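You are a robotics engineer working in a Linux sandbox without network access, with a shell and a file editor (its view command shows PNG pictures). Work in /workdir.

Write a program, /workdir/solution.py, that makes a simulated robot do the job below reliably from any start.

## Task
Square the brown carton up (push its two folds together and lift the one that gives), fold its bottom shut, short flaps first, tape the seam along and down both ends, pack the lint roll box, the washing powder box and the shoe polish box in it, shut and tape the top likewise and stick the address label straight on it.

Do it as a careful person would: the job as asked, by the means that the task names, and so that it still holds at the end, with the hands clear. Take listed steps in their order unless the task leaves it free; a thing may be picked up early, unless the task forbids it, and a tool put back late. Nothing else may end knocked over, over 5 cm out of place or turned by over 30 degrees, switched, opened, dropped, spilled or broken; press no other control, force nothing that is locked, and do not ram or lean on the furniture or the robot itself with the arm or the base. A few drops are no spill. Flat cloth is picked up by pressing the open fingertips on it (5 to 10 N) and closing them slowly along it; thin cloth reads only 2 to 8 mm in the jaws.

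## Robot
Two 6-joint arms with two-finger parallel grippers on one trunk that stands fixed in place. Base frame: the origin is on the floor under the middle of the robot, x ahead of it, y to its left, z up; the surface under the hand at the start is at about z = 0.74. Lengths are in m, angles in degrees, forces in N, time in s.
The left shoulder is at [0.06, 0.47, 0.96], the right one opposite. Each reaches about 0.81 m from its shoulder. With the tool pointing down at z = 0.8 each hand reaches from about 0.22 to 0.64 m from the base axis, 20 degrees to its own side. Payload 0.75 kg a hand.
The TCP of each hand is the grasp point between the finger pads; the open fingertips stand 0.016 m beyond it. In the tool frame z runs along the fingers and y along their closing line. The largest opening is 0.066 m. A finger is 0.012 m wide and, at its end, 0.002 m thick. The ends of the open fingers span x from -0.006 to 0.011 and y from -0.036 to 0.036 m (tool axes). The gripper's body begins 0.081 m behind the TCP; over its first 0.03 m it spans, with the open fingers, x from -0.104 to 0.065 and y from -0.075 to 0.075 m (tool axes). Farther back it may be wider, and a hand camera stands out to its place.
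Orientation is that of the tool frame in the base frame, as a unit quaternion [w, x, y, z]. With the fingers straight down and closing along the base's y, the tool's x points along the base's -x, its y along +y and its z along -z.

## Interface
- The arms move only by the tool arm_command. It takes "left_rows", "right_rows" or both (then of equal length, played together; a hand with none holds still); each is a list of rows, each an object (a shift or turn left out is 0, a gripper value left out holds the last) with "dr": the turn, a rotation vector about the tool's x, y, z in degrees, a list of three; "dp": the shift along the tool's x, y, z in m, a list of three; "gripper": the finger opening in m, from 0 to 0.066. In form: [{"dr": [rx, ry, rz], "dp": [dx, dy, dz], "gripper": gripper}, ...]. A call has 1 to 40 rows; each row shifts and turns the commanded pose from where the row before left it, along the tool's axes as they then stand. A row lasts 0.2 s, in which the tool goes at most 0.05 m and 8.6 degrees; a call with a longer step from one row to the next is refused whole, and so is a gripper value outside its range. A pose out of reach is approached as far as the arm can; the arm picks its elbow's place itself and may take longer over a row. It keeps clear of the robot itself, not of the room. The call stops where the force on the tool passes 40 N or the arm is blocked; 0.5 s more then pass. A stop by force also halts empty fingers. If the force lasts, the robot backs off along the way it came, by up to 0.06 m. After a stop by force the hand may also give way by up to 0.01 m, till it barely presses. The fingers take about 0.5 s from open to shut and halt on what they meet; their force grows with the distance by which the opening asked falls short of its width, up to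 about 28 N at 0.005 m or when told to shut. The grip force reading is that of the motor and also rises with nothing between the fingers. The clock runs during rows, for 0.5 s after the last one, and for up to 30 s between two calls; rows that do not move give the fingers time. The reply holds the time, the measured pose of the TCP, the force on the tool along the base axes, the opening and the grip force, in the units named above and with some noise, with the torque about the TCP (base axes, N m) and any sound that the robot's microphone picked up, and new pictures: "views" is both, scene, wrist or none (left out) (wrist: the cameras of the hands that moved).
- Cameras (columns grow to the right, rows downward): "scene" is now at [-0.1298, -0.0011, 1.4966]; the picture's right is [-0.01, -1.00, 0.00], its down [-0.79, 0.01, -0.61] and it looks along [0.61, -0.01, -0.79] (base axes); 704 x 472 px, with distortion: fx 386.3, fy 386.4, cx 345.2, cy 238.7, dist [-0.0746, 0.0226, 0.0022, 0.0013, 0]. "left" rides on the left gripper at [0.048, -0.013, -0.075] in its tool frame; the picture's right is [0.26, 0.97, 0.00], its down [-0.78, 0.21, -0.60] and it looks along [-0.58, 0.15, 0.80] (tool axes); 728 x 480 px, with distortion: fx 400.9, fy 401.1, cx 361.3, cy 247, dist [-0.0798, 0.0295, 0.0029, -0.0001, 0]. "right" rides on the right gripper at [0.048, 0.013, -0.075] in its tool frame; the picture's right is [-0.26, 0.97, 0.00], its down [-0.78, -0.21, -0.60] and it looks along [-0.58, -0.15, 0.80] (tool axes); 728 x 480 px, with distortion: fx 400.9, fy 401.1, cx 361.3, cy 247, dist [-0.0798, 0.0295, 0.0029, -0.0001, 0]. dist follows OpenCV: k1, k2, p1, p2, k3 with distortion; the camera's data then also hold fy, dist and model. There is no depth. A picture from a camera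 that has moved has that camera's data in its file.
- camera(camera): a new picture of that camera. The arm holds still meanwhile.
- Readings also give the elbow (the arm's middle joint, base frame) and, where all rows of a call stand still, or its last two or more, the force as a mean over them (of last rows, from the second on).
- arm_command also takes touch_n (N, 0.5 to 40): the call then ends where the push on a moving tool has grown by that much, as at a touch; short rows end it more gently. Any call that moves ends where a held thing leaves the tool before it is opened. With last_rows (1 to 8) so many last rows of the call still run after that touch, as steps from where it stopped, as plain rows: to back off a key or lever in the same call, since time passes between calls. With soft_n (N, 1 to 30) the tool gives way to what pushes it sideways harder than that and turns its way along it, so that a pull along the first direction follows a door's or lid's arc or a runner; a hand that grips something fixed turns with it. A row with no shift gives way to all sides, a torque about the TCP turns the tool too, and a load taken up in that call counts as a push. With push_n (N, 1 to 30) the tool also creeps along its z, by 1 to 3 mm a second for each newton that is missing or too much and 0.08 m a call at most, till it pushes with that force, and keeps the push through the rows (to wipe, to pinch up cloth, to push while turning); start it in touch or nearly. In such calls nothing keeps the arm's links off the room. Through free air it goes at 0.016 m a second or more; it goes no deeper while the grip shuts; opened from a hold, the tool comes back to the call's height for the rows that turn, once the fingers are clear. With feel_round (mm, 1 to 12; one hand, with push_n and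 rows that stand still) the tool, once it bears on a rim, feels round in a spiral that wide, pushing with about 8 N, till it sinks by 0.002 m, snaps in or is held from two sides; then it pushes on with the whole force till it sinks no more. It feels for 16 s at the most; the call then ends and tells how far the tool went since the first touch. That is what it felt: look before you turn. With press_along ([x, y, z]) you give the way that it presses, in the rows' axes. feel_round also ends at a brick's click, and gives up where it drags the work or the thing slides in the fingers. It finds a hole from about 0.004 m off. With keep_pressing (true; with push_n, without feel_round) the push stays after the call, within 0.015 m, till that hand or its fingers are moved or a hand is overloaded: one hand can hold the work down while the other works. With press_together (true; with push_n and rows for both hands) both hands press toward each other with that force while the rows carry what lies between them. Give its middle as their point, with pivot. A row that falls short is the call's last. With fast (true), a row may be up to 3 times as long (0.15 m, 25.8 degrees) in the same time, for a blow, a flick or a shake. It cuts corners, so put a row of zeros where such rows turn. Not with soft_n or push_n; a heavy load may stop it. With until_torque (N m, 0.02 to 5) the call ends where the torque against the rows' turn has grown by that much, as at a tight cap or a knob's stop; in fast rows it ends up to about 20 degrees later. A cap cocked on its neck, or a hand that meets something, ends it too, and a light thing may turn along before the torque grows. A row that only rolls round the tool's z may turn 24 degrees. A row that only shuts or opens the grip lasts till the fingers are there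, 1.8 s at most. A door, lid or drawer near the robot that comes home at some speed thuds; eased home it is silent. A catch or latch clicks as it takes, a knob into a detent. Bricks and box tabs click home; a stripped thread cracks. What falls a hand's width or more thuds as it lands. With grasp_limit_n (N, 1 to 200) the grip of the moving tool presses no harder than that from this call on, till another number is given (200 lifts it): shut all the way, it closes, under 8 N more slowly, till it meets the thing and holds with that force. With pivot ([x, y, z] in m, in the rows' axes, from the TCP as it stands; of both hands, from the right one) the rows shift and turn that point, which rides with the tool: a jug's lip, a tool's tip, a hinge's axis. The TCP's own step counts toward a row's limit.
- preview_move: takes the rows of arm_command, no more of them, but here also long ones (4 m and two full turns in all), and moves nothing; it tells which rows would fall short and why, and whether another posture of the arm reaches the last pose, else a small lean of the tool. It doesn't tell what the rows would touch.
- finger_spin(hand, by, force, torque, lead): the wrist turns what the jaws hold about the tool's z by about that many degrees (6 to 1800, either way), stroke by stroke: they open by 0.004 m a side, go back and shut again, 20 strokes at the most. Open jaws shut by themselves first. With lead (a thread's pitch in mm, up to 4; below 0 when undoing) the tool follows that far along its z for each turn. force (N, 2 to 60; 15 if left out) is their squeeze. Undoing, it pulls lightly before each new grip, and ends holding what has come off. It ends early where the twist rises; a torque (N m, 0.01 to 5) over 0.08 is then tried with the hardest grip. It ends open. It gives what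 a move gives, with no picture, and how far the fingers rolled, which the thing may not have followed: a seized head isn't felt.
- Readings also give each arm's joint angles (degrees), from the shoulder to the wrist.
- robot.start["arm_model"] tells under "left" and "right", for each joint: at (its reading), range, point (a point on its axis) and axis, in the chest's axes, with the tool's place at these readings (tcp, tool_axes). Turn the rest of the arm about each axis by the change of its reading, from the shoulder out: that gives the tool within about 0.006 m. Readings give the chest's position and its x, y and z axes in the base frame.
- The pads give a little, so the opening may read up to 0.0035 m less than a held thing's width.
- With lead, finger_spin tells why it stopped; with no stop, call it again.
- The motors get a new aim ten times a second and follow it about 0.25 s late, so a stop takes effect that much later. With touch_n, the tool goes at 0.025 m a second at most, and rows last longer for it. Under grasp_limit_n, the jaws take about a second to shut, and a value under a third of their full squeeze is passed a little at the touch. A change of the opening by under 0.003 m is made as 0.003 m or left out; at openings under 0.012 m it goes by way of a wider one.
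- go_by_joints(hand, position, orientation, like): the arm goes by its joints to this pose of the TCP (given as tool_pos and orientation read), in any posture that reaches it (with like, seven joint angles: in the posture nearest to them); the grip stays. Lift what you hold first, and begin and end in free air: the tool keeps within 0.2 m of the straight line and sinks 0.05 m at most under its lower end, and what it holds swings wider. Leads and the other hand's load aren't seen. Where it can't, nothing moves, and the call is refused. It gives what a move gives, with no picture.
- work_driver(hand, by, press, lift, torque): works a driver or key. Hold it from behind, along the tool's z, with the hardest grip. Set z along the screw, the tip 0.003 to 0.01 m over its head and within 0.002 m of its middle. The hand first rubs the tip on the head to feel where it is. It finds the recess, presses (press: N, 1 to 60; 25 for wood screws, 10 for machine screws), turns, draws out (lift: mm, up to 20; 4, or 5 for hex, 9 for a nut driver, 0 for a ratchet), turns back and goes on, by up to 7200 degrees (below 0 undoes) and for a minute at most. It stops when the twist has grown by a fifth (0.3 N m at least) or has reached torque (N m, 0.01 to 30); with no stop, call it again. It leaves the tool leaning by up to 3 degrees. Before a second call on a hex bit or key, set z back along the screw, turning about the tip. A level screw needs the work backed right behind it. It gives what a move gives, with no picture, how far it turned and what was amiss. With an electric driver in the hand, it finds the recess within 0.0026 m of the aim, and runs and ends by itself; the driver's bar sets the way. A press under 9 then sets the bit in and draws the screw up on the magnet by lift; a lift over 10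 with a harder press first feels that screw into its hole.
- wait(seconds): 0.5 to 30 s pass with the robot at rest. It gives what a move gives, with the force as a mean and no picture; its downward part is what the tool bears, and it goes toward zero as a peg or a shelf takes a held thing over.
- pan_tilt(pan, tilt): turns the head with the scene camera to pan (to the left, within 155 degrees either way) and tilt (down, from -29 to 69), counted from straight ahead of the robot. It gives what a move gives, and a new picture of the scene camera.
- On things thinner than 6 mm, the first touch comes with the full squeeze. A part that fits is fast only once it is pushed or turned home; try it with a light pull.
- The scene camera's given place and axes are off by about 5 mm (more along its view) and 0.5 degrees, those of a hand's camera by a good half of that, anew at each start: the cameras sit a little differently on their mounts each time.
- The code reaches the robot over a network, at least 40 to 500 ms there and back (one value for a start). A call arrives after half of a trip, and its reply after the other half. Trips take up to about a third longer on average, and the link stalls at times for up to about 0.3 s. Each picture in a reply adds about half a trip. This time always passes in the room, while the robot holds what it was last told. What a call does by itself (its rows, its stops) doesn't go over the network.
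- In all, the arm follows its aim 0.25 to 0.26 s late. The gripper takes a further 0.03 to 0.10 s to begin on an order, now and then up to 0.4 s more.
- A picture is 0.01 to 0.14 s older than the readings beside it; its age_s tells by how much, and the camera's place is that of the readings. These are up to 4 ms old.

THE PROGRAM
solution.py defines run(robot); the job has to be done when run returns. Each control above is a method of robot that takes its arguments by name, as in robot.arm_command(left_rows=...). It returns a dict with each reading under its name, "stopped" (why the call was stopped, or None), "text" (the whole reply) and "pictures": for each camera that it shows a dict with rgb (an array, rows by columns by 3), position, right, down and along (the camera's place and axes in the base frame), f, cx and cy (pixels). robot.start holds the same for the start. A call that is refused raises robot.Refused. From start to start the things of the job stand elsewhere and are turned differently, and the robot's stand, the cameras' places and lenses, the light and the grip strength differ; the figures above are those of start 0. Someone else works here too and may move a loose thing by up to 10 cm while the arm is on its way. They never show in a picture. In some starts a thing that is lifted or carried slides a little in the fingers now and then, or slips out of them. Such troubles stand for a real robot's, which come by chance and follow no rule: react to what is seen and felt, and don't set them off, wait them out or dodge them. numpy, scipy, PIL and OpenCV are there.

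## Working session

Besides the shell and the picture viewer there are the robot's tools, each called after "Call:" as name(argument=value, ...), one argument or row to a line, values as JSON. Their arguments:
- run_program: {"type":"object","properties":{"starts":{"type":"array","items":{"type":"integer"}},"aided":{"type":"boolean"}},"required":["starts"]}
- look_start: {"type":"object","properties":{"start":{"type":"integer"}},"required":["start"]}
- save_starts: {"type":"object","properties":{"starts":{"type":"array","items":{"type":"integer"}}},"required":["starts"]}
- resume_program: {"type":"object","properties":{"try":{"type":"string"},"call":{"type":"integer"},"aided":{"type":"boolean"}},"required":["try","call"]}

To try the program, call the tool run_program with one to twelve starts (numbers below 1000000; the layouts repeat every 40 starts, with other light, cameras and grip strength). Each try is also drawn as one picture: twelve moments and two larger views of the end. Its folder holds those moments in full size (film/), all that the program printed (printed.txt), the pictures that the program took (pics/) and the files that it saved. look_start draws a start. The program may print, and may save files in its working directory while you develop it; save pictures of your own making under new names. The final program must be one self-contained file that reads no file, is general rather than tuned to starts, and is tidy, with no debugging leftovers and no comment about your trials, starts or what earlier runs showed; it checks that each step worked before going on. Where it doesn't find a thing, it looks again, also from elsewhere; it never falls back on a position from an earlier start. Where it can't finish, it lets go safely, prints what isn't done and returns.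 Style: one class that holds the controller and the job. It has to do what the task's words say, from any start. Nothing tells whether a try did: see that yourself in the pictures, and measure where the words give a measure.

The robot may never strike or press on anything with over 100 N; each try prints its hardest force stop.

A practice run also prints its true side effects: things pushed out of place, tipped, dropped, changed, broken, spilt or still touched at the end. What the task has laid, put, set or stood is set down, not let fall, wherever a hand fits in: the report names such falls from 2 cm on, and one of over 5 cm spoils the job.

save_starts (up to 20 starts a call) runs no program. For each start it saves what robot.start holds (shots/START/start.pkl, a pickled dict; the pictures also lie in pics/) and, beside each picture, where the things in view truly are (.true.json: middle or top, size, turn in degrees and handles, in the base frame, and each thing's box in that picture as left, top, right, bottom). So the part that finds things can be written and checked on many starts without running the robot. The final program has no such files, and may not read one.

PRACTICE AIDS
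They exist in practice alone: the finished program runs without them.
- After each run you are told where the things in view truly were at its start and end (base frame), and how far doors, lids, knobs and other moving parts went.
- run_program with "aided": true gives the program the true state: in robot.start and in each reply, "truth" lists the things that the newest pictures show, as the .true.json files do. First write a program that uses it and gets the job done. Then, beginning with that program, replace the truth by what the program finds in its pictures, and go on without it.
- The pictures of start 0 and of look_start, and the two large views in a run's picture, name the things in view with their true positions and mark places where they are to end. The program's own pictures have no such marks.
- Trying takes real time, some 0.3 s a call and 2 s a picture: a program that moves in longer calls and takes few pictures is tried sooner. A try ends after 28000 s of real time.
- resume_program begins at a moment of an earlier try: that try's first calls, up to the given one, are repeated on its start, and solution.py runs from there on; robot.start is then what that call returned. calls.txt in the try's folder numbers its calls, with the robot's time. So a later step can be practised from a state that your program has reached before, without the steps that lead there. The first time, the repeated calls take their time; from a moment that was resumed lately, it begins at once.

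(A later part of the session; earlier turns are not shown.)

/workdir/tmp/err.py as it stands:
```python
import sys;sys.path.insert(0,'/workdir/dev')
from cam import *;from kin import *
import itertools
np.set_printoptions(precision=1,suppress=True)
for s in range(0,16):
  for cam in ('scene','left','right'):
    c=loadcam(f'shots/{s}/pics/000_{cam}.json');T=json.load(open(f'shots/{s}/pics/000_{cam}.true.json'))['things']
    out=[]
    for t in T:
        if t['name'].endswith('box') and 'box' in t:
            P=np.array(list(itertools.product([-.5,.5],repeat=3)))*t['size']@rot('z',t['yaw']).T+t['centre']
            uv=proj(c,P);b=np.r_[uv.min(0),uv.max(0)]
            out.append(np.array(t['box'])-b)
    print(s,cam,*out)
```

```bash
cd /workdir; cat src/e_look.py src/f_boxes.py src/g_square.py src/l_job.py
```

```text
    # Looking

    def look(self, camera="scene", head=(0, 55)):
        view = corrected(self.shoot(camera, head if camera == "scene" else None), self.error[camera])
        view["colour"] = log_colour(view["rgb"]) - self.wood[camera]
        return view

    def find_flat(self, view):
        guesses = candidates(view, "card", TABLE + 0.01, FLAT, np.arange(45, 136, 5))
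        return best_fit([fit([view], flat_model, guess, (0.02, 0.02, 6), "card") for guess in guesses], 0.12)

    def find_box(self, view, name):
        """A box on the table: its middle and the heading of its long side."""
        (colour, size), fits = GOODS[name], []
        for x, y, _ in candidates(view, colour, TABLE + size[2] / 2, size + 0.01, np.arange(0, 180, 15), 4):
            if clearance([on_table((x, y, 0), (0.01, 0.01, 0.01))], self.blocks_of("gun")) > 0.005:
                rough = [fit([view], box_model(size), (x, y, yaw), (0.012, 0.012, 14), colour, scales=(1, 0.4, 0.15))
                         for yaw in range(0, 180, 20)]
                fits.append(fit([view], box_model(size), best_fit(rough, -1), (0.005, 0.005, 8), colour))
        return best_fit(fits, 0.2)

    def find_label(self, view):
        fits = []
        for guess in candidates(view, "white", TABLE + LABEL_HEIGHT, LABEL, np.arange(-60, 61, 10), 6):
            place, quality = fit([view], label_model, guess, (0.015, 0.015, 12), "white")
            feeder = np.array([vec(*place[:2], TABLE + LABEL_HEIGHT) + turn(Z, place[2]) @ vec(x, y, 0)
                               for x in (0, 0.03, 0.06) for y in (-0.048, 0.048)])
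            if sample(likeness(view, "dark"), project(view, feeder)).mean() > 0.5:
                fits.append((place, quality))
        return best_fit(fits, 0.3)

    def find_gun(self, view):
        hubs = candidates(view, "red", TABLE + 0.053, (0.064, 0.064), [0], 4)
        rough = [fit([view], gun_model, (*(hub - turn(Z, yaw) @ ROLL)[:2], yaw), (0.01, 0.01, 10), "gun", scales=(1, 0.4))
                 for hub in hubs for yaw in range(-45, 61, 15)]
        guess = best_fit(rough, 0.1)
        return None if guess is None else best_fit([fit([view], gun_model, guess, (0.005, 0.005, 4), "gun")], 0.2)

    def blocks_of(self, *names):
        return [box for key, box in self.obstacles.items() if key.startswith(names)]

    def note(self, name, place):
        self.things[name] = place
        self.obstacles.update({f"{name} {k}": box for k, box in enumerate(blocks(name, place))})

    def forget(self, name):
        self.obstacles = {key: box for key, box in self.obstacles.items() if not key.startswith(name)}

    def views(self):
        """Pictures of the table, from ever more places."""
        yield self.look()
        self.rest(*HANDS)
        for head in ((0, 55), (20, 48), (-20, 48)):
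            yield self.look(head=head)
        for hand in HANDS:
            for q in SURVEY[[7, 4, 1]]:
                self.travel(hand, q)
                yield self.look(hand)
            self.rest(hand)

    def locate(self, *names):
        """Finds things on the table afresh."""
        missing = list(names)
        for view in self.views():
            for name in list(missing):
                place = self.find_box(view, name) if name in GOODS else getattr(self, "find_" + name)(view)
                if place is not None and in_sight(view, np.concatenate(MODELS[name][0](place)[0])).mean() > 0.6:
                    self.note(name, place)
                    missing.remove(name)
            if not missing:
                return
        raise Failed("not found: " + ", ".join(missing))

    def refine(self, name, *cameras):
        """Measures a thing from close by; false if it is no longer where it was."""
        model, colour, least = MODELS[name]
        place, quality = fit([self.look(camera) for camera in cameras], model, self.things[name], (0.012, 0.012, 10), colour)
        log("refine", name, place, place - self.things[name], quality)
        if quality > least:
            self.note(name, place)
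        return quality > least

    # Sliding and carrying things

    def sliding(self, name, goal, hand, spot):
        """Waypoints that slide a thing to a goal with the fingertips pressed on a spot of its top, if the hand can do that."""
        start, top = self.things[name], TABLE + SHAPES[name][0][0][2]
        ends = [vec(*place[:2], top) + turn(Z, place[2] - start[2]) @ spot for place in (start, goal)]
        for (pitch, spin), skew in itertools.product(DRAGGING, (0, 25, -25, 45, -45)):
            axes = sloping(heading(azimuth(ends[0] - shoulder(hand)) + skew), pitch) @ turn(Z, spin)
            path = [at(ends[0] + 0.045 * Z, axes), *(at(end, axes, force=-6 * Z) for end in ends), at(ends[1] + 0.045 * Z, axes)]
            if self.workable(hand, path, opening=0, ignore=[name]):
                return path
        return None

    def plan_slide(self, name, goal):
        """The paths by which one hand slides a box, or both hands the flat carton, to a goal."""
        start = self.things[name]
        if name in GOODS:
            paths = ((hand, self.sliding(name, goal, hand, 0.012 * heading(azimuth(start - goal)))) for hand in HANDS)
            return next(({hand: path} for hand, path in paths if path), None)
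        pairs = ({hand: self.sliding(name, goal, hand, turn(Z, start[2]) @ vec(-0.1 * SIDE[hand], near, 0)) for hand in HANDS}
                 for near in (0, -0.05, 0.05))
        return next((paths for paths in pairs if all(paths.values())), None)

    def slide(self, name, goal):
        paths, before = self.plan_slide(name, goal), self.things[name]
        if paths is None:
            raise Failed("the carton is out of reach")
        for hand, path in paths.items():
            self.approach(hand, path, OPEN)
        if self.refine(name, hand if name in GOODS else "scene") and np.linalg.norm((self.things[name] - before)[:2]) < 0.015:
            off = (self.things[name] - before) * (1, 1, 0)
            self.move({hand: [shifted(path[0], off)] for hand, path in paths.items()}, grip=dict.fromkeys(paths, 0), hold=2)
            self.settle(*paths)
            self.move({hand: [shifted(path[1], off), (path[1][0] + off, *path[1][1:])] for hand, path in paths.items()}, step=0.01, hold=1)
            self.move({hand: path[2:3] for hand, path in paths.items()}, step=0.006, angle=2, hold=1)
            self.settle(*paths, but=[Z], within=0.004)
            self.move({hand: [shifted(path[2], NONE), path[3]] for hand, path in paths.items()}, step=0.01)
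            self.set_grip(hand, OPEN)
            self.note(name, goal); log("slid", name, before, goal); self.peek(name)
        self.look_again(name, hand)

    def look_again(self, name, hand):
        """Measures a thing that the hand has just left, or else searches for it."""
        there = name in GOODS and self.refine(name, hand)
        self.rest(*HANDS)
        if not there:
            self.locate(name)

    def holding(self, place, grip, lift=0.0):
        """The waypoint at which a hand with this grip has its box at a place."""
        axes = turn(Z, place[2])
        return at(vec(*place[:2], TABLE + lift) + axes @ grip[0], axes @ grip[1], NONE)

    def box_grips(self, name, place, leans=LEANS, least=0.001, zones=()):
        """The hands and tool poses (in the box's axes) that can take a box at a place."""
        size = GOODS[name][1]
        for lean, way, hand in itertools.product(leans, (0, 180), sorted(HANDS, key=lambda hand: SIDE[hand] * place[1])):
            back = np.interp(lean, (-45, -10, 10, 20, 25, 45), (-0.015, 0, 0, -0.011, 0.008, 0.015))
            grip = turn(Z, way) @ vec(-back, 0, size[2] - 0.008), turn(Z, way) @ turn(Y, -lean) @ DOWN
            low = self.holding(place, grip)
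            if inverse(hand, low, 0.015) and self.workable(hand, [shifted(low, 0.06 * Z), low], least, opening=OPEN, ignore=[name], extra=zones):
                yield hand, grip

    def plan_carry(self, name, choices, ignore=()):
        """The first of the choices of hand, grip and goal that works, with the least height at which the box gets there."""
        start, size = self.things[name], GOODS[name][1]
        others = [box for key, box in self.obstacles.items() if not key.startswith(name)]
        for hand, grip, goal in choices:
            goal = vec(*goal[:2], start[2] + wrap(goal[2] - start[2]))
            way = [on_table(place, size) for place in np.linspace(start, goal, 12)]
            lift = 0.015 + max([0] + [box[0][2] + box[2][2] + 0.005 - TABLE for box in others if clearance(way, [box]) < 0.01])
            path = [self.holding(place, grip, z) for place, z in
                    ((start, 0.06), (start, 0), (start, lift), (goal, lift), (goal, 0), (goal, max(lift, 0.06)))]
            if self.trace(hand, path[-2:]) and self.workable(hand, path, 0.001, opening=OPEN, ignore=[name, *ignore]):
                return hand, grip, goal, lift, path
        return None

    def lies_well(self, name, place, zones, leans, spare=0.0):
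        """Whether a box at a place is outside the zones, and a hand can take it there with one of the leans, if any are given."""
        return (clearance([on_table(place, GOODS[name][1])], zones) > 0.002 + spare
                and (not leans or any(self.box_grips(name, place, leans, 0.001 + 0.7 * spare, zones))))

    def parking(self, name, zones, leans):
        """Choices of hand, grip and goal that bring a box to a free place where it lies well, the nearest first."""
        start, size = self.things[name], GOODS[name][1]
        grips = list(self.box_grips(name, start))
        others = self.blocks_of(*(set(SHAPES) - {name}), "carton", "other work")
        spots = [vec(x, y) for x in np.arange(0.275, 0.66, 0.015) for y in np.arange(-0.38, 0.37, 0.02)]
        spots.sort(key=lambda spot: np.linalg.norm(spot - start[:2]) + (abs(spot[1]) < 0.13) + 0.2 * (spot[1] < -0.35))
        for twists, spot, hand in itertools.product(((0, 35, -35), (70, -70, 105, -105)), spots, {hand: None for hand, _ in grips}):
            outward = spot - shoulder(hand)[:2]
            for goal in (vec(*spot, 0.7 * azimuth(outward) + twist) for twist in twists):
                if (np.linalg.norm(outward) < (0.6 if leans == PACKING_LEANS else 0.69) and clearance([on_table(goal, size)], others) > 0.025
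                        and self.lies_well(name, goal, zones, leans, 0.01)):
                    yield from ((hand, grip, goal + 180 * Z * (grip[1][0, 0] > 0)) for owner, grip in grips if owner == hand)

    def sliding_place(self, name, zones, leans):
        """The nearest place to which a box can be slid so that it lies well, even if it stays a little behind."""
        start, size = self.things[name], GOODS[name][1]
        others = self.blocks_of(*(set(SHAPES) - {name}), "carton")
        least = min(0.012, clearance(self.blocks_of(name), others) - 0.002)
        for distance, way in itertools.product((0.04, 0.07, 0.1, 0.14, 0.18), range(60, 420, 15)):
            change = distance * heading(way)
            if (clearance([on_table(start + change * share, size) for share in np.linspace(0.2, 1, 5)], others) > least
                    and all(self.lies_well(name, start + change - lag * heading(way), zones, leans, 0.004) for lag in (0, 0.015))
                    and self.plan_slide(name, start + change)):
                return start + change
        return None

    def take_box(self, name, hand, grip, path):
        """Grips a box and lifts it a little; false if it is no longer there."""
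        size = GOODS[name][1]
        self.approach(hand, path, OPEN)
        if not self.refine(name, hand):
            return False
        low = self.holding(self.things[name], grip)
        if not self.trace(hand, [self.aim[hand], shifted(low, 0.04 * Z), low, *path[2:]], self.aim_joints[hand]):
            return False
        self.go(hand, shifted(low, 0.04 * Z))
        self.settle(hand, within=0.0015)
        if self.go(hand, low, step=0.01):
            self.settle(hand)
            self.set_grip(hand, 0, 10)
        if abs(self.width(hand) - size[1] + 0.001) > 0.005:
            self.let_go(hand)
            return False
        self.forget(name)
        self.way_back[hand] = [shifted(low, 0.06 * Z), low]
        body = rod(vec(size[1] - size[0], 0, size[2]) / 2, vec(size[0] - size[1], 0, size[2]) / 2, size[1] / 2, 3)
        self.held[hand], self.payload[hand] = placed(body, (-grip[1].T @ grip[0], grip[1].T)), (1.0, NONE)
        return True

    def let_go(self, hand, opening=OPEN, away=0.06 * Z):
        self.held[hand], self.payload[hand] = np.zeros((0, 4)), (0.0, NONE)
        self.way_back.pop(hand, None)
        self.set_grip(hand, opening)
        self.shift(hand, away)

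    def carry_box(self, name, hand, grip, goal, lift, path):
        if self.take_box(name, hand, grip, path):
            if self.go(hand, *path[2:4], shifted(path[4], 0.01 * Z), step=0.015, angle=5):
                self.go(hand, path[4], step=0.005)
            self.let_go(hand)
            self.note(name, goal); log("carried", name, goal); self.peek(name)
        self.look_again(name, hand)

    def move_box(self, name, *demands):
        """Carries or slides a box so that it meets an earlier demand (zones and leans) than it does now; false if it can't."""
        for demand in itertools.takewhile(lambda demand: not self.lies_well(name, self.things[name], *demand), demands):
            plan = self.plan_carry(name, self.parking(name, *demand))
            if plan:
                self.carry_box(name, *plan)
                return True
            goal = self.sliding_place(name, *demand)
            if goal is not None:
                self.slide(name, goal)
                return True
        return False

    def boxes_in(self, zones):
        """The boxes on the table that reach into the zones, from right to left."""
        return sorted((name for name in GOODS if name in self.things and not self.lies_well(name, self.things[name], zones, None)),
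                      key=lambda name: self.things[name][1])

    def clear(self, zones):
        """Takes the boxes out of the zones."""
        for _ in range(8):
            if not any(self.move_box(name, (zones, None), ([], LEANS)) for name in self.boxes_in(zones)):
                break
        if self.boxes_in(zones):
            raise Failed("the boxes can't be cleared away")

    # Squaring the carton up

    def shutting_place(self):
        room = [clearance(self.blocks_of("gun", "label"), [on_table(place, (2 * LONG, 2 * SHORT, 0.1)),
                                                           on_table(place, (0.36, 0.07, 0.1))]) for place in SHUTTING]
        return SHUTTING[np.minimum(room, 0.035).argmax()]

    def at_folds(self, place, gap=0.0, lift=0.0, angle=0.0, push=0.0):
        """Waypoints with a fingertip at each fold of the carton, which opens by an angle round its flat place."""
        along, fold = heading(place[2]), 0.15 * (Z * sin(angle) + heading(place[2]) * (1 - cos(angle)))
        middle = vec(*place[:2], TABLE + lift) - along * 0.085 * (angle / 90)**2
        thrust = push * unit(FLAT[0] * along - fold)
        return {hand: at(middle - SIDE[hand] * along * (FLAT[0] / 2 + gap) + rise,
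                         frame(SIDE[hand] * along * sin(lean) - Z * cos(lean), y=along), FOLD_TIP[hand], SIDE[hand] * thrust)
                for hand, lean, rise in (("left", 10 + 0.35 * angle, (0.002 + 0.0001 * angle) * Z), ("right", 6, fold + 0.008 * Z))}

    def opening_paths(self, place):
        return self.each_hand([self.at_folds(place, 0.01, 0.07)] + [self.at_folds(place, 0.01, 0.01, angle) for angle in (0, 30, 60, 90)])

    def squaring_zones(self, place):
        """The parts of the table that are needed to bring the flat carton to a place, square it there and stand it up."""
        shutting = self.shutting_place()
        return ([blocks("flat", via)[0] for via in np.linspace(self.things["flat"], place, 5)[1:]]
                + [on_table(place, (0.45, 0.06, 0.1)), on_table((STANDING + shutting) / 2, (0.26, 0.2, 0.1))])

    def squaring_place(self, bother):
        """The place to square the carton at: clear of the gun, the feeder and most boxes, and worth the bother of sliding it."""
        start, fixed, choices = self.things["flat"], self.blocks_of("gun", "label"), []
        least = min(0.008, clearance(fixed, blocks("flat", start)))
        grid = itertools.product(np.arange(0.34, 0.43, 0.02), np.arange(-0.18, 0.03, 0.015), range(78, 126, 6))
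        for place in [start, *np.array(list(grid))]:
            zones = self.squaring_zones(place)
            if place[0] > 0.332 and footprint(zones[3])[:, 0].min() > 0.19 and clearance(fixed, zones[3:]) > 0:
                in_the_way = sum(clearance(self.blocks_of(name), zones) < 0.002 for name in GOODS)
                choices.append((in_the_way + max(0, 2 - clearance(fixed, zones[3:]) / 0.01) + abs(place[2] - 100) / 100
                                + max(0, least - clearance(fixed, zones)) / 0.003 + abs(place[1] + 0.08) * 3
                                + bother * (place is not start), tuple(place)))
        for _, place in sorted(choices):
            if (all(self.workable(hand, path, ignore=["flat", *GOODS], opening=FOLD_OPENING[hand])
                    for hand, path in self.opening_paths(place).items())
                    and self.workable("right", self.standing_path(vec(*(place - 0.04 * heading(place[2])), 80)))):
                return vec(*place)
        raise Failed("there is no room to square the carton")

    def make_room(self):
        """Clears the boxes away and slides the flat carton to where it can be squared."""
        for bother in (0.4, 0.8, 1.5, 3, 9):
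            place, shutting = self.squaring_place(bother), self.shutting_place()
            self.clear(self.squaring_zones(place) + [on_table(place, (0.1, 0.07, 0.1), (0.22, 0)),
                                                     on_table(shutting, (0.26, 0.19, 0.1)), on_table(shutting, (0.38, 0.08, 0.1))])
            if np.all(np.abs(place - self.things["flat"]) < (0.008, 0.008, 3)):
                return
            self.slide("flat", place)
        raise Failed("the flat carton doesn't get to a free place")

    def open_up(self, push):
        """Pushes the folds together and lifts the right one; false if the carton stays flat.

        Only a push on the upper layer opens it, so the right hand's inner finger rests on top as a depth gauge."""
        before = self.things["flat"]
        for hand, path in self.opening_paths(before).items():
            self.approach(hand, path, FOLD_OPENING[hand])
        if not self.refine("flat", "scene", *HANDS) or np.linalg.norm(self.things["flat"][:2] - before[:2]) > 0.012:
            return False
        place = self.things["flat"]
        self.move({hand: [low] for hand, low in self.at_folds(place, 0.008, 0.01).items()})
        self.settle(*HANDS, within=0.0015)
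        self.move({hand: [loaded(low, -2 * Z)] for hand, low in self.at_folds(place, 0.008, -0.004).items()}, step=0.005, hold=2)
        lifts = {hand: self.pose(hand)[0][2] - low[0][2] for hand, low in self.at_folds(place).items()}
        lifts["left"] += 0.002
        log("lifts", lifts)

        def fold(stages, down=0.0, step=0.005):
            self.move({hand: [loaded(self.at_folds(place, 0, lifts[hand], *stage)[hand], -down * Z * (hand == "right"))
                              for stage in stages] for hand in HANDS}, step=step, hold=1)

        fold([(0, 3)], 2)
        fold([(0, push)], 2)
        fold([(6, push), (12, push), (20, 12), (30, 7)])
        view, tube = self.look(), place + heading(place[2]) * 0.066
        opened, flat = (fit([view], tube_model, (*tube, angle), (0.01, 0.01, 3, 3), "card")[1] for angle in (31, 4))
        span = np.linalg.norm(self.point("left", FOLD_TIP["left"]) - self.point("right", FOLD_TIP["right"]))
        log("span", span, opened, flat); self.say()
        if opened < flat:
            fold([(2, 6)])
            self.move({hand: [self.at_folds(place, 0.012, lift)[hand] for lift in (0.005, 0.08)] for hand in HANDS})
            return False
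        fold([(angle, 4) for angle in range(40, 91, 10)], step=0.008)
        self.things["tube"] = vec(*(place - heading(place[2]) * 0.01), 90)
        return True

    def tube_stayed(self, within, search=False):
        """Measures the opened carton on its side; false if it isn't seen within that distance of where it was."""
        before = self.things["tube"]
        place, quality = fit_card(self.look(), tube_model, before, (0.02, 0.02, 8, 15), search)
        log("tube", place, quality); self.say()
        stayed = quality > 0.17 and np.all(np.abs(place - before)[:3] < vec(1, 1, 500) * within)
        if stayed:
            self.things["tube"] = place
        self.obstacles["carton"] = on_table(self.things["tube"], (0.24, 0.25, 0.157))
        return stayed

    def overbend(self, angle):
        """Presses on the opened carton and carries its top past square and back, so that the creases stay square."""
        tube = self.things["tube"]
        along = heading(tube[2])
        axes = frame(along * sin(6) - Z * cos(6), y=along)

        def top(lean, force, inward=0.018):
            return at(vec(*tube[:2], TABLE + 0.005) + along * (inward - 0.097) + 0.152 * (Z * sin(lean) - along * cos(lean)),
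                      axes, force=force)

        self.go("right", top(tube[3], -2 * Z, 0), top(tube[3], -8 * Z, 0), step=0.006, angle=3)
        self.go("right", top(tube[3], -8 * Z), grip=0.004, hold=2)
        self.go("left", shifted(self.aim["left"], 0.01 * along + 0.01 * Z), shifted(self.aim["left"], 0.03 * along + 0.1 * Z),
                shifted(self.aim["left"], 0.14 * along + 0.16 * Z))
        self.go("right", *(top(lean, along - 13 * Z) for lean in np.linspace(tube[3], angle, 6)), step=0.008, hold=1)
        self.go("right", *(top(lean, NONE) for lean in np.linspace(angle, 95, 5)), shifted(top(95, NONE), 0.05 * Z), step=0.008)

    def square_up(self):
        for push in (18, 18, 22, 22, 25):
            self.make_room()
            if self.open_up(push):
                break
            self.rest(*HANDS)
            self.locate("flat", *GOODS)
        else:
            raise Failed("the carton stays flat")
        self.forget("flat")
        self.tube_stayed(0.04)
        self.overbend(128)
        self.rest(*HANDS)
        if not self.tube_stayed(0.2, search=True) or abs(self.things["tube"][3] - 90) > 18:
            raise Failed("the carton doesn't stay square")

    def standing_path(self, tube):
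        """The right hand's waypoints that lift the carton by its upper bottom flap and stand it on its top flaps."""
        along, ahead = heading(tube[2]), heading(tube[2] - 90)
        first = vec(*tube[:2], TABLE + 0.003) + 0.153 * (Z * sin(tube[3]) - along * cos(tube[3])) - 0.104 * ahead
        last = vec(*STANDING[:2], 0) + SHORT * heading(STANDING[2] - 100)

        def hold(point, yaw, pitch):
            return at(point, turn(Z, yaw - 90) @ turn(Y, pitch) @ frame(X, x=-Y), NONE)

        path = [hold(first - 0.07 * ahead + 0.03 * Z, tube[2], 35), hold(first, tube[2], 35)]
        for share, pitch, z in ((0.06, 50, 0.23), (0.23, 70, 0.28), (0.5, 88, 0.285), (0.9, 100, 0.26), (1, 98, 0.236),
                                (1, 92, 0.229), (1, 85, 0.285)):
            point = first + (last - first) * share
            path.append(hold(vec(*point[:2], TABLE + z), tube[2] + (STANDING[2] - tube[2]) * share, pitch))
        return path

    def stand_up(self):
        for _ in range(4):
            self.approach("right", self.standing_path(self.things["tube"]), OPEN)
            if self.tube_stayed(0.015):
                path = self.standing_path(self.things["tube"])
                self.pinch("right", path[:2])
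                if self.width("right") > 0.001 and self.go("right", *path[2:-1], step=0.012, angle=4, hold=1):
                    self.set_grip("right", 0.05)
                    self.go("right", path[-1])
                    break
                self.let_go("right", away=0.03 * Z - 0.05 * self.aim["right"][1][:, 2])
            self.rest("right")
            if not self.tube_stayed(0.2, search=True):
                break
        self.stand(STANDING, 0)
        self.carton[3] = -12
        self.find_carton()

    # The job

    def shut(self):
        self.carry_carton(self.shutting_place()); self.mark("carried")
        self.fold_flaps()

    def fill(self):
        self.bend_left_flap(0, -80); self.mark("splayed")
        self.pack()
        self.bend_left_flap(-50, -3)

    def survey(self):
        self.calibrate()
        self.locate("gun", "label", "flat", *GOODS); self.check()
        self.forget("unseen")

    def withdraw(self, hand):
        """Sets down what the hand still carries and takes it clear."""
        if hand == "right" and self.gun is not None:
            self.shift(hand, 0.1 * Z)
            self.put_gun_back()
        elif hand in self.way_back:
            self.approach(hand, self.way_back[hand])
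            self.go(hand, *self.way_back[hand], step=0.008)
            self.let_go(hand)
        elif self.room(hand, [self.joints(hand)])[0] < 0.02:
            self.let_go(hand, away=NONE)
            self.shift(hand, 0.04 * (Z - self.aim[hand][1][:, 2]))
        self.rest(hand)

    def work(self):
        steps_left = [("find the things", self.survey), ("square the carton up", self.square_up), ("stand it up", self.stand_up),
                      ("fold the bottom", self.shut), ("tape the bottom", self.tape), ("turn it over", self.turn_over),
                      ("pack the boxes", self.fill), ("fold the top", self.shut), ("tape the top", self.tape),
                      ("stick the label on", self.stick_label)]; self.skip(steps_left)
        try:
            while steps_left:
                steps_left[0][1]()
                steps_left.pop(0); self.stage()
            self.rest(*HANDS)
        except (Failed, self.robot.Refused) as trouble:
            print(f"Stopped: {trouble}. Not done: " + ", ".join(name for name, _ in steps_left)); self.trace_back()
            for hand in reversed(HANDS):
                with contextlib.suppress(Failed, self.robot.Refused):
                    self.withdraw(hand)


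def run(robot):
    Packer(robot).work()
```

```bash
cd /workdir; cat dev/har.py dev/full.sh dev/build.sh dev/x.sh dev/sum.sh dev/ed.py dev/off.py; cat solution.py
```

```text
import sys,pickle,re,glob,traceback,os,time
sys.path.insert(0,'/workdir/dev')
import job
from job import *
np.set_printoptions(precision=3,suppress=True,linewidth=220)
_f=[]
def log(*a):
    if not _f: _f.append(open('log.txt','w'))
    _f[0].write(' '.join(str(x) for x in a)+'\n'); _f[0].flush()
job.log=log; job.print=log
class Dev(Packer):
    verbose=0; n=0; done=0; until=10; spy=1
    def __init__(s,robot,resume=None):
        s.truth={}; s.lags=[]; s.marks={}; s.kept=[]
        super().__init__(robot)
        if resume:
            s.marks=pickle.load(open(f'/workdir/runs/{resume[0]}/marks.pkl','rb')); st=pickle.loads(s.marks[resume[1]]); s.__dict__.update(st); s.marks={k:v for k,v in s.marks.items() if k<=resume[1]}
            if 'left_tool_pos' in robot.start: assert np.abs(np.subtract(robot.start['right_tool_pos'],s.reading['right_tool_pos'])).max()<.003,'resume mismatch'
    def mark(s,name=''):
        st={k:v for k,v in s.__dict__.items() if k not in ('robot','marks','verbose','lags','kept','until','spy','once')}; st['reading']={k:v for k,v in s.reading.items() if k!='pictures'}
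        s.marks[s.n]=pickle.dumps(st); pickle.dump(s.marks,open('marks.pkl','wb')); log(f'== mark {s.n} {name} t={s.reading["time"]:.0f}')
    def call(s,control,**a):
        try: r=super().call(control,**a)
        except s.robot.Refused as e: log('REFUSED',control,e); raise
        except GunDropped: s.n+=1; log('GUN DROPPED',s.heard); s.mark('DROPPED'); raise
        s.n+=1
        if r.get('pictures'):
            for t in r.get('truth') or []:
                s.truth[t['name'].replace('brown carton ','')]=t
                if t['name'].endswith('wall') and 'now' in t and 'left wall' in s.truth: s.truth['left wall']={**s.truth['left wall'],'now':180-t['now'] if 'back' in t['name'] else t['now']}
        x=[l for l in r['text'].split('\n') if l and not re.match(r'(time|left_|right_|chest|head pan|(left|right) joints allow|stops so|picture)',l)]
        x=[l[:150] for l in x if control in ('arm_command','wait') or r['stopped']]
        if control=='arm_command':
            for h in HANDS:
                if h+'_rows' in a: s.lags.append((h,s.aim_joints[h],s.aim_joints[h]-s.joints(h),s.drag[h],s.trim[h],s.aim[h][2]))
        if x or (s.verbose and control=='arm_command'): log(f'#{s.n}',*[s.brief(h) for h in HANDS if h+'_rows' in a],*x)
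        return r
    def brief(s,h):
        return f"{h[0]} {s.point(h)} e{((s.aim[h][0]-s.pose(h)[0])*1000).round().astype(int)} F{np.round(s.reading[h+'_force']).astype(int)} w{s.width(h):.3f} q{s.joints(h).round().astype(int)}"
    def shoot(s,camera,head=None):
        v=super().shoot(camera,head); s.kept.append((s.n,{**v,'rgb':cv2.imencode('.png',v['rgb'])[1]},dict(s.truth),dict(s.error),pickle.dumps((s.carton,s.things,s.wood)))); return v
    def say(s,*names):
        o=[]
        for n,t in s.truth.items():
            if 'now' in t and (n=='left wall' or 'flap' in n and abs(t['now'])>1.5): o.append(''.join(w[0] if i!=1 or w=='wall' else w[0].upper() for i,w in enumerate(n.replace('back','Kback').split()[:2]))+f"={t['now']:.0f}")
            elif n in ('brown carton',)+names: o.append(f"{n.split()[-1]}:{t.get('centre',t.get('top'))} y{t['yaw']:.0f} t{t.get('tilt')}")
        log(f'#{s.n} T',' '.join(sorted(o)))
    def check(s):
        o=[]
        for n,p in s.things.items():
            t=s.truth.get({'gun':'red tape gun','label':'address label','flat':'inside'}.get(n,n))
            if not t or not s.blocks_of(n): continue
            c=vec(*t['top'][:2],0)+turn(Z,t['yaw'])@vec(.075,.045,0) if n=='flat' else t['centre']
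            o.append(f"{n[:4]} {(p[0]-c[0])*1000:.0f},{(p[1]-c[1])*1000:.0f},{wrap(p[2]-t['yaw']-90*(n not in('flat','gun')),180):.0f}")
        log('err',*o)
    def gun_truth(s):
        g=s.truth['red tape gun']; p,R,_=s.pose('right'); v=R.T@(np.array(g['centre'])-g['handles'][0]); o=R.T@(np.array(g['centre'])-p)
        sw=np.degrees(np.arctan2(v[0],v[2])); ln=np.degrees(np.arcsin(v[1]/np.linalg.norm(v)))+10.25
        A=gun_in_hand((sw,ln,0,0,0))[1]; rol=p+R@(o+A@ROLLER); c=s.truth['brown carton']; a=heading(c['yaw']+180); a=a*np.sign(a@heading(s.carton[2])); r=np.cross(Z,a)
        m=np.array(c['centre']); m=m-r*.076*np.sign((m-s.rim()[0])@r); m[2]=s.rim()[0][2]
        log(f'#{s.n} T gun sw {sw:.1f} play {ln:.1f} grip',(-A.T@o-GRIP).round(3),'roller s,t,z',vec((rol-m)@a,(rol-m)@r,(rol-m)[2]),f'lean {np.degrees(np.arcsin((R@A)[:,0]@a)):.0f}','C',m[:2],c['yaw'],c.get('tilt'),f"w{s.width('right')} N{s.reading['right_finger_force']:.0f} F{np.dot(s.reading['right_force'],a):.1f},{s.reading['right_force'][2]:.1f}",'e',((s.aim['right'][0]-p)*1000).round().astype(int))
    def peek_gun(s):
        if s.spy: s.shoot('scene'); s.gun_truth()
    once=0
    def taped(s): return super().taped() or s.once
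    def skip(s,l): del l[s.until:]; del l[:s.done]
    def stage(s): s.done+=1; s.mark(f'STAGE{s.done}')
    def trace_back(s): log(' < '.join(f.name for f in traceback.extract_tb(sys.exc_info()[2])[::-1])); s.peek(*GOODS,'address label','red tape gun'); s.mark('FAILED')
    def peek(s,*names,head=None):
        if s.spy: s.shoot('scene',head); s.say(*names)
def find_mark(st):
    for lg in sorted(glob.glob('/workdir/runs/*/log.txt'),reverse=True):
        for n,t in re.findall(r'== mark (\d+) \S* t=(\d+)',open(lg).read()):
            if abs(int(t)-st['time'])<15:
                r=pickle.loads(pickle.load(open(lg[:-7]+'marks.pkl','rb'))[int(n)])['reading']
                if all(np.abs(np.subtract(st[h+'_tool_pos'],r[h+'_tool_pos'])).max()<.002 for h in HANDS): log('resumed',lg,n); return lg.split('/')[3],int(n)
    raise KeyError('no mark')
def go(robot,f,resume=None):
    if resume is None and robot.start['time']>5: resume=find_mark(robot.start)
    d=Dev(robot,resume)
    try: f(d)
    except BaseException: log(''.join(traceback.format_exc().splitlines(True)[-7:]))
    pickle.dump(d.kept,open('kept.pkl','wb')); pickle.dump(d.lags,open('lags.pkl','wb'))
#!/bin/bash
cd /workdir; dev/build.sh; cat > solution.py <<P
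import sys; sys.path.insert(0,'/workdir/dev')
from har import *
def f(d):
    ${2:-pass}
    d.work()
def run(robot): go(robot,f,${1:-None})
P
#!/bin/bash
cd /workdir; cat src/[a-z]_*.py > dev/job.py
python - <<'P'
import re
H=r'(log|self\.(peek|peek_gun|mark|say|gun_truth|check|skip|stage|trace_back))\('
o=[re.sub(r'; '+H+'.*','',l) for l in open('/workdir/dev/job.py') if not re.match(r'\s*'+H,l)]
open('/workdir/dev/final.py','w').write(''.join(o)); compile(''.join(o),'final','exec')
P
#!/bin/bash
# x.sh "('RUN',call)" < body : experiment wrapper
cd /workdir; dev/build.sh; { echo "import sys; sys.path.insert(0,'/workdir/dev')"; echo "from har import *"; echo "def f(d):"; sed 's/^/    /'; echo "def run(robot): go(robot,f,$1)"; } > solution.py
#!/bin/bash
# one-line outcome per start of the latest (or given) run
cd /workdir; N=${1:-$(ls runs | sed 's/_.*//' | sort -n | tail -1)}; for r in runs/${N}_*; do echo "--- ${r#runs/} $(grep STAGE $r/log.txt | awk '{printf "%s ",$3}')"; grep -A1 -E '^Stopped|Error' $r/log.txt | sed 's/Not done.*//' | cut -c1-200; grep -E '^tape|thud|stop by|blocked|FAILED' $r/log.txt | sed -E 's/ [lr] \[.*\]//' | cut -c1-120; done
def sub(p,*pairs):
    import glob
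    p=glob.glob('/workdir/src/'+p+'*')[0] if '/' not in p else '/workdir/'+p; s=open(p).read()
    for a,b in zip(pairs[::2],pairs[1::2]):
        assert a in s,(p,a); s=s.replace(a,b)
    open(p,'w').write(s)
def method(name,text):
    """replace a def (top level or method) by text"""
    import glob,re
    for p in glob.glob('/workdir/src/*.py'):
        s=open(p).read(); m=re.search(r'^( *)def '+name+r'\(',s,re.M)
        if not m or len(m.group(1))>4: continue
        e=re.search(r'\n\n+(?= {0,%d}\S)'%len(m.group(1)),s[m.start():]); end=m.start()+e.start()+1 if e else len(s)
        open(p,'w').write(s[:m.start()]+text.strip('\n')+'\n'+s[end:] if text else s[:m.start()].rstrip('\n')+'\n'+s[end:]); return
    raise KeyError(name)
from kept import *
job.log=print
class _R: start=pickle.load(open('/workdir/shots/0/start.pkl','rb'))
def state(run=None,call=None):
    k=Packer(_R); k.say=lambda *a:None; k.peek=k.say
    if run: k.__dict__.update(pickle.loads(pickle.load(open(f'/workdir/runs/{run}/marks.pkl','rb'))[call]))
    return k
def why(h,W):
    for q in inverse(h,W[0]):
        o=[]
        for w in W:
            q=nearest(h,w,q,.008)
            if q is None: o.append('far'); break
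            o.append(' '.join(f'{x:.0f}' for x in q)+('!' if margin(q)<2 else ''))
        print(' | '.join(o))
def best(k,h,W,**o):
    P=k.trace(h,W)
    if not P: return None
    p=max(P,key=lambda p:k.ease(h,p)); return round(float(k.ease(h,p)),2),round(float(k.room(h,p,**o).min()*1000))
def getview(run,i=-1):
    n,s,t,e,(c,th,w)=load(run)[i]; v=corrected(s,e[s['camera']]); v['colour']=log_colour(v['rgb'])-w[s['camera']]; return v,t,c
def facegap(k,h,w,opening,flaps=None,skip=10):
    c=k.carton.copy()
    if flaps is not None: c[4:]=flaps
    S=placed(np.r_[hand_spheres(opening),k.held[h]][skip:],w); g=[]
    for f in carton_model(k.height,k.lower)(c)[0]:
        u,v=f[1]-f[0],f[2]-f[1]; g.append(gap_to(S,(f.mean(0),np.c_[unit(u),unit(v),unit(np.cross(u,v))],vec(np.linalg.norm(u)/2,np.linalg.norm(v)/2,.001))))
    return round(min(g)*1000)
def brief(s,h): return f"{h[0]} {s.point(h)} e{((s.aim[h][0]-s.pose(h)[0])*1000).round().astype(int)} F{np.round(s.reading[h+'_force']).astype(int)} M{np.round(s.reading[h+'_moment'],1)} w{s.width(h):.3f} q{s.joints(h).round().astype(int)} dq{(s.aim_joints[h]-s.joints(h)).round(1)}"
import sys; sys.path.insert(0,'/workdir/dev')
from har import *
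def f(d):
    d.spy=0
    d.work()
def run(robot): go(robot,f,None)
```

```bash
cd /workdir; cat src/h_flaps.py; cat dev/kept.py; cat dev/dry.py
```

```text
    # The standing carton. Its sides are the near and far end and the right and left long side.

    def stand(self, place, lower):
        """Notes where the carton stands with its upper flaps open; lower is the angle of the flaps beneath."""
        self.carton, self.lower = np.r_[place[:3], np.zeros(5)], lower
        self.height = TABLE + WALL + (0.001 if lower else FLAP)
        self.enclose()

    def enclose(self):
        axes = turn(Z, self.carton[2])
        points = np.concatenate(carton_model(self.height, self.lower)(self.carton)[0]) @ axes
        self.obstacles["carton"] = block(axes @ (points.min(0) + points.max(0)) / 2, self.carton[2], np.ptp(points, 0))

    def fit_carton(self, view, search=False):
        spread = 0.02, 0.02, 10, 2 if self.lower else 12, 8, 8, 8, 8
        place, quality = fit_card(view, carton_model(self.height, self.lower), self.carton, spread, search)
        return np.r_[place[:4], self.carton[4:]], quality

    def carton_stayed(self, within=0.012):
        """Measures the carton past the arms; false if it is no longer where it was."""
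        place, quality = self.fit_carton(self.look())
        log("stayed", place, quality); self.say()
        stayed = quality > 0.15 and np.all(np.abs(place - self.carton)[:3] < vec(1, 1, 500) * within)
        if stayed:
            self.carton = place
        return stayed

    def find_carton(self):
        """Measures the carton with the arms out of the way, and searches for it if need be."""
        self.rest(*HANDS)
        for view in self.views():
            place, quality = self.fit_carton(view, search=True)
            log("carton", place, quality); self.say()
            if quality > 0.18:
                self.carton = place
                return self.enclose()
        raise Failed("the carton is lost from sight")

    def get_ready(self, plan, *openings):
        """Takes hands to the start of the paths that plan gives, and again if the carton has been moved meanwhile."""
        for _ in range(3):
            for (hand, path), opening in zip(plan().items(), itertools.cycle(openings)):
                self.approach(hand, path, opening)
            if self.carton_stayed():
                return plan()
            self.find_carton()
        raise Failed("the carton doesn't stay in its place")

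    def rim(self):
        """The middle of the carton's upper face and the ways from there to its near end and to its right side."""
        return vec(*self.carton[:2], self.height + WALL + 0.001), heading(self.carton[2]), heading(self.carton[2] + 90 + self.carton[3])

    def together(self, *stages, **options):
        return self.move({hand: [stage[hand] for stage in stages] for hand in HANDS}, **options)

    def at_short_flaps(self, place, lift=0.0):
        """Waypoints that pinch both upright short flaps; the place is the carton's x, y, heading and skew."""
        centre, along = vec(*place[:2], self.height + WALL + 0.05 + lift), heading(place[2])
        normal, right = heading(place[2] + place[3]), heading(place[2] + place[3] + 90)
        return {"left": at(centre + along * (LONG - 0.002) + normal * 0.012, frame(-normal * sin(18) - Z * cos(18), x=right), NONE),
                "right": at(centre - along * (LONG - 0.002), frame(-right * sin(12) - Z * cos(12), x=right), NONE)}

    def pinch(self, hand, path, force=200):
        self.go(hand, *path)
        self.settle(hand)
        self.set_grip(hand, 0, force)
        log("pinch", self.width(hand))

    def carry_carton(self, goal):
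        """Carries the open carton to a goal by its short flaps and sets it square; the right hand keeps its hold."""
        def plan():
            return self.each_hand([self.at_short_flaps(*stage) for stage in ((self.carton, 0.06), (self.carton,), (place,), (place, 0.06))])

        place = vec(*goal, 0 if self.lower else 2)
        for _ in range(3):
            for hand, path in reversed(self.get_ready(plan, 0.05).items()):
                self.pinch(hand, path[:2])
            stages = self.at_short_flaps(self.carton, 0.006), self.at_short_flaps(place, 0.006), self.at_short_flaps(place)
            if min(map(self.width, HANDS)) > 0.001 and self.together(*stages, step=0.008, angle=3, hold=1):
                self.carton[:4] = place; self.peek()
                self.let_go("left", 0.05)
                return self.enclose()
            span = self.point("left") - self.point("right")
            self.carton[:3] = *(self.point("right") + span / 2)[:2], azimuth(span)
            self.enclose()
            for hand in HANDS:
                self.let_go(hand, 0.05)
            self.find_carton()
        raise Failed("the carton slips from the fingers")

    def on_flap(self, side, angle, radius, offset=0.0, clear=0.0):
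        """A point over a flap's outside, at a radius from its hinge; the offset goes to the left side or the near end."""
        middle, along, right = self.rim()
        out = (along, -along, right, -right)[side]
        hinge = middle + (out * (LONG - 0.002) - right * offset - 0.004 * Z if side < 2 else out * (SHORT - 0.002) + along * offset - 0.001 * Z)
        return hinge + radius * (Z * cos(angle) - out * sin(angle)) + clear * (out * cos(angle) + Z * sin(angle))

    def folding(self, flap):
        """Waypoints that fold a flap in. The finger's side bears down on its edge, so the carton doesn't slide."""
        way, offset, end = ((180, 0.01, 62), (-40, 0.04, 85), (-80, -0.01, 88), (130, 0.03, 80))[flap]
        way, start = heading(self.carton[2] + way), np.clip(self.carton[4 + flap], -25, 45)
        path = [at(self.on_flap(flap, angle, FLAP, offset), sloping(way, np.interp(angle, (-25, 0, 20, 60, 88), (-22, 0, 3, 18, 36))),
                   vec(0.014, 0, -0.004), -(3, 4.5)[flap > 1] / sin(max(angle, 35)) * Z) for angle in np.linspace(start, end, 7)]
        return [shifted(path[0], 0.04 * Z), shifted(path[0], 0.012 * Z), shifted(path[0], NONE), *path]

    def fold(self, hand, flap):
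        """Creases a flap, which then springs half way back."""
        self.approach(hand, self.folding(flap), 0)
        self.carton_stayed(0.03)
        path = self.folding(flap)
        self.go(hand, *path[:2])
        self.settle(hand)
        self.go(hand, *path[2:6], step=0.006); self.peek()
        self.go(hand, *path[6:], step=0.006, hold=1); self.peek()
        self.go(hand, *(shifted(path[-k], lift * Z) for k, lift in ((2, -0.005), (3, 0), (4, 0.005), (4, 0.03))), step=0.01); self.peek()
        self.carton[4 + flap] = 27 if flap == NEAR else 42

    def lift_off(self, hand, height=0.07):
        back = -unit(self.aim[hand][1][:, 2] * (1, 1, 0))
        self.go(hand, shifted(self.aim[hand], 0.02 * Z + 0.003 * back), shifted(self.aim[hand], height * Z + 0.03 * back), step=0.012)

    def pressing(self, flap, axes, tip, radius, offset, end, force):
        """Waypoints on which a fingertip presses a creased flap down to an angle."""
        path = [at(self.on_flap(flap, angle, radius, offset, 0.002), axes, tip, -force * np.interp(angle, (50, 90), (0, 1)) * Z)
                for angle in np.linspace(self.carton[4 + flap], end, 6)]
        return [shifted(path[0], 0.055 * Z), *path]

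    def press(self, hand, path):
        """Presses flaps down along a path, and makes sure that they went."""
        if not self.go(hand, *path, step=0.008, hold=1) or self.pose(hand)[0][2] > path[-1][0][2] + 0.018:
            raise Failed("a flap doesn't go down")
        log("press", (self.pose(hand)[0] - path[-1][0]) * 1000)

    def hold_down(self, hand, flap):
        """Keeps the near or the right flap shut with the fingertips."""
        self.carton_stayed(0.03)
        way, pitch, *press = (180, 35, 0.042, 0.03, 100, 6) if flap == NEAR else (-65, 58, 0.05, -0.035, 90, 11)
        path = self.pressing(flap, sloping(heading(self.carton[2] + way), pitch), vec(0.011, 0, 0.016), *press)
        self.go(hand, path[0])
        self.settle(hand)
        self.press(hand, path[1:]); self.peek()
        self.carton[4 + flap] = press[2]

    def crease_far_flap(self):
        """Pinches the far flap against its wall, so that it stays in."""
        def plan():
            middle, along, right = self.rim()
            axes = frame(-right * sin(12) - Z * cos(12), x=right)
            inner = vec(0.0025, np.sign(axes[:, 1] @ along) * 0.034, 0.015)
            return self.pressing(FAR, axes, inner, 0.05, 0.005, 135, 4) + [at(self.on_flap(FAR, 180, 0.042, 0.005), axes)]

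        self.approach("right", plan(), OPEN)
        self.carton_stayed(0.03)
        path = plan()
        self.go("right", path[0])
        self.settle("right")
        self.press("right", path[1:]); self.peek()
        self.set_grip("right", 0, 10); self.peek()
        self.set_grip("right", OPEN)
        self.go("right", *(shifted(waypoint, NONE) for waypoint in path[-2::-1]), step=0.012); self.peek()
        self.carton[4 + FAR] = 98

    def straddling(self):
        """Waypoints that press the left flap shut too, with a fingertip of the left hand on each long flap."""
        middle, along, right = self.rim()
        holds = [at(middle + 0.065 * along, sloping(heading(self.carton[2] + way), pitch), vec(0.011, 0, 0.016), -17 * Z)
                 for way, pitch in ((185, 58), (195, 58), (195, 35))]
        return self.easiest("left", [[shifted(hold, z * Z - t * right) for z, t in ((0.09, 0.014), (0.04, 0.014), (0.02, 0.004), (0, 0))]
                                     + [hold] for hold in holds])

    def fold_flaps(self):
        """Folds the upper flaps in, the short ones first; the left hand ends holding them shut."""
        self.fold("left", NEAR)
        self.hold_down("left", NEAR)
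        self.let_go("right", away=0.055 * Z)
        self.fold("right", FAR)
        self.crease_far_flap(); self.mark("far")
        self.fold("right", RIGHT)
        self.hold_down("right", RIGHT)
        self.lift_off("left", 0.11); self.mark("right")
        self.fold("left", LEFT)
        self.hold_shut()
        self.lift_off("right")

    def hold_shut(self):
        self.approach("left", self.straddling(), OPEN)
        self.carton_stayed(0.03)
        path = self.straddling()
        self.go("left", path[0])
        self.settle("left")
        self.press("left", path[1:]); self.peek()
        self.set_grip("left", 0.045); self.peek()
        self.carton[4:] = 90
        self.enclose()
import sys,pickle; sys.path.insert(0,'/workdir/dev')
from job import *
import job
np.set_printoptions(precision=3,suppress=True,linewidth=200)
def load(run):
    K=pickle.load(open(f'/workdir/runs/{run}/kept.pkl','rb'))
    return [(n,{**v,'rgb':cv2.imdecode(v['rgb'],1)},t,e,pickle.loads(s)) for n,v,t,e,s in K]
def topview(v,z,c=(.45,0),ext=(.3,.55),res=.001):
    P=np.stack(np.meshgrid(c[0]-np.arange(-ext[0],ext[0],res),c[1]-np.arange(-ext[1],ext[1],res),[z],indexing='ij'),-1)[:,:,0]
    u=project(v,P).astype(np.float32); return cv2.remap(v['rgb'],u[...,0],u[...,1],cv2.INTER_CUBIC)
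import json
from err import pnp
def startview(n,true=True):
    s=pickle.load(open(f'/workdir/shots/{n}/start.pkl','rb')); p=s['pictures']['scene']; T=json.load(open(f'/workdir/shots/{n}/pics/000_scene.true.json'))['things']
    v={**p,'camera':'scene','place':np.array(p['position']),'axes':frame(np.array(p['along']),x=np.array(p['right']))}
    if true:
        r=pnp({k:x for k,x in p.items() if k!='rgb'},[t for t in T if t['name'].endswith(('box','label','block'))],704,472)
        if r: v['axes']=from_vector(r[0][:3])@v['axes']; v['place']=v['place']+r[0][3:]/1000
    class R: start=s
    k=Packer(R); v['arms']=[k.spheres(h,k.joints(h)) for h in HANDS]
    return v,{t['name']:t for t in T}
def draw(v,edges,col=(0,255,255),crop=True,zoom=2,faces=(),pad=25):
    u=project(v,edges); H,W=v['rgb'].shape[:2]
    x0,y0=np.maximum(u.min((0,1))-pad,0).astype(int); x1,y1=np.minimum(u.max((0,1))+pad,(W,H)).astype(int)
    im=cv2.resize(v['rgb'][y0:y1,x0:x1],None,fx=zoom,fy=zoom,interpolation=cv2.INTER_CUBIC)
    P=np.concatenate([np.linspace(a,b,int(np.linalg.norm(a-b)/.005)+1) for a,b in edges]); P=P[in_sight(v,P,faces)]
    for p in (project(v,P)-(x0,y0)+.5)*zoom-.5: cv2.circle(im,tuple(np.round(p).astype(int).tolist()),1 if zoom>2.5 else 0,col,-1)
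    return im
def sheet(ims,cols,f='/workdir/tmp/m.png',h=None):
    if h: ims=[cv2.resize(i,None,fx=min(h/i.shape[0],1.5*h/i.shape[1]),fy=min(h/i.shape[0],1.5*h/i.shape[1]),interpolation=cv2.INTER_AREA) for i in ims]
    H=max(i.shape[0] for i in ims); W=max(i.shape[1] for i in ims); o=np.zeros((H*-(-len(ims)//cols),W*cols,3),np.uint8)
    for k,i in enumerate(ims): o[k//cols*H:k//cols*H+i.shape[0],k%cols*W:k%cols*W+i.shape[1]]=i
    cv2.imwrite(f,o[...,::-1])
"""dry run of the whole job on ideal arms: dry.py seed layouts"""
from lay2 import *
import time,traceback,inspect
from multiprocessing import Pool
job.log=lambda *a:None
class R:
    start=pickle.load(open('/workdir/shots/0/start.pkl','rb'))
    class Refused(Exception): pass
job.fit=lambda v,m,g,*a,**k:(np.array(g,float),g[-1])
class Dry(Packer):
    def __init__(s,L,seed):
        s.o=[]; s.q={h:REST.copy() for h in HANDS}; s.rng=np.random.default_rng(seed); s.hits={}; s.leads=0
        super().__init__(R); s.aim_joints=s.q
        for a,p in L.items(): s.note(a,p)
    def nop(s,*a,**k): return True
    peek=peek_gun=mark=say=gun_truth=check=skip=stage=look=survey=settle=calibrate=measure_gun=locate=nop
    def joints(s,h): return s.q[h]
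    def call(s,*a,**k): return {'stopped':None,'text':''}
    def play(s,poses,grip,**k): s.opening.update(grip); s.heard.append('rip'); return True
    def width(s,h):
        f=inspect.currentframe().f_back
        return GOODS[f.f_locals['name']][1][1] if 'name' in f.f_locals else .022
    def command(s,h,q,load):
        f=inspect.currentframe().f_back.f_back; names=[]
        while f: names.append(f.f_code.co_name); f=f.f_back
        if 'travel' not in names:
            w=next(n for n in names if n not in ('move','go','shift','together','set_grip','let_go','pinch','roll','press','lift_off','<listcomp>'))
            if w not in ('slide','take_box','carry_box','take_gun','take_label','put_gun_back'):
                b=s.spheres(h,q); G={k.split()[0]:9 for k in s.obstacles}
                for k,x in s.obstacles.items(): G[k.split()[0]]=min(G[k.split()[0]],gap_to(b[:-2],x))
                G['arm']=gap_between(b,s.spheres(OTHER[h],s.q[OTHER[h]]))+.008+('together' in names)
                for k,g in G.items():
                    if g<0 and k not in('carton','flat'): s.hits[w,h[0],k]=min(s.hits.get((w,h[0],k),0),round(g*1000))
        return super().command(h,q,load)
    def refine(s,name,*c): s.note(name,s.things[name]+s.rng.normal(size=3)*(.002,.002,1)); return True
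    def tube_stayed(s,within,search=False):
        if search: s.things['tube']=s.things['tube']+s.rng.normal(size=4)*(.005,.008,2,4)-(0,0,0,7)
        s.obstacles["carton"]=on_table(s.things["tube"],(.24,.25,.157)); return True
    def carton_stayed(s,*a): s.carton[:3]+=s.rng.normal(size=3)*(.002,.002,.5); return True
    def find_carton(s):
        s.rest(*HANDS); s.carton[:3]+=s.rng.normal(size=3)*(.005,.005,1); s.enclose()
        g=clearance(s.blocks_of('gun','label'),[on_table(s.carton,(2*LONG,2*SHORT,.1))])
        if g<-.003: s.o.append(f'OVERLAP{g*1000:.0f}')
    def fit_carton(s,*a,**k): return s.carton.copy(),s.carton[6]
    def tape_share(s,*a): return 1
    def roller_lead(s):
        f=inspect.currentframe().f_back; L=f.f_locals
        if f.f_code.co_name=='tape_near_end': return vec(0,0,-.01 if 'sink' in L else -.007)
        return s.rim()[1]*.02*('z' in L)
    def packed_at(s,name,v): return s.filled-GOODS[name][1][1]/2-.003 if inspect.currentframe().f_back.f_code.co_name=='close_ranks' else min(.04,s.filled-.018-GOODS[name][1][1]/2)
    def label_slip(s,*a): s.held['left']=np.zeros((0,4)); return s.rng.normal(size=3)*(.003,.003,2)
    def label_on_carton(s): return s.label_place()
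    def carry_box(s,b,*a): s.o.append('c'+b[0]); super().carry_box(b,*a)
    def slide(s,b,*a): s.o.append('s'+b[0]); super().slide(b,*a)
    def pack_box(s,b,h,g): s.o.append('P'+b[0]+h[0]); super().pack_box(b,h,g)
    def trace_back(s): s.o.append('FAIL '+str(sys.exc_info()[1])+' '+'<'.join(f.name for f in traceback.extract_tb(sys.exc_info()[2])[:0:-1])); s.withdraw=s.nop
def one(n):
    t=time.time(); d=Dry(layout(n),n+1000*int(sys.argv[1])); job.print=d.nop
    try: d.work()
    except Exception: d.o.append(traceback.format_exc()[-400:])
    r=f"{n}: {' '.join(d.o)} "+' '.join(f"[{'.'.join(k)}{g}]" for k,g in d.hits.items() if g<-1); print(r,flush=True)
if __name__=='__main__': Pool(2).map(one,[int(a) for a in sys.argv[2:]] or range(40),1)
```

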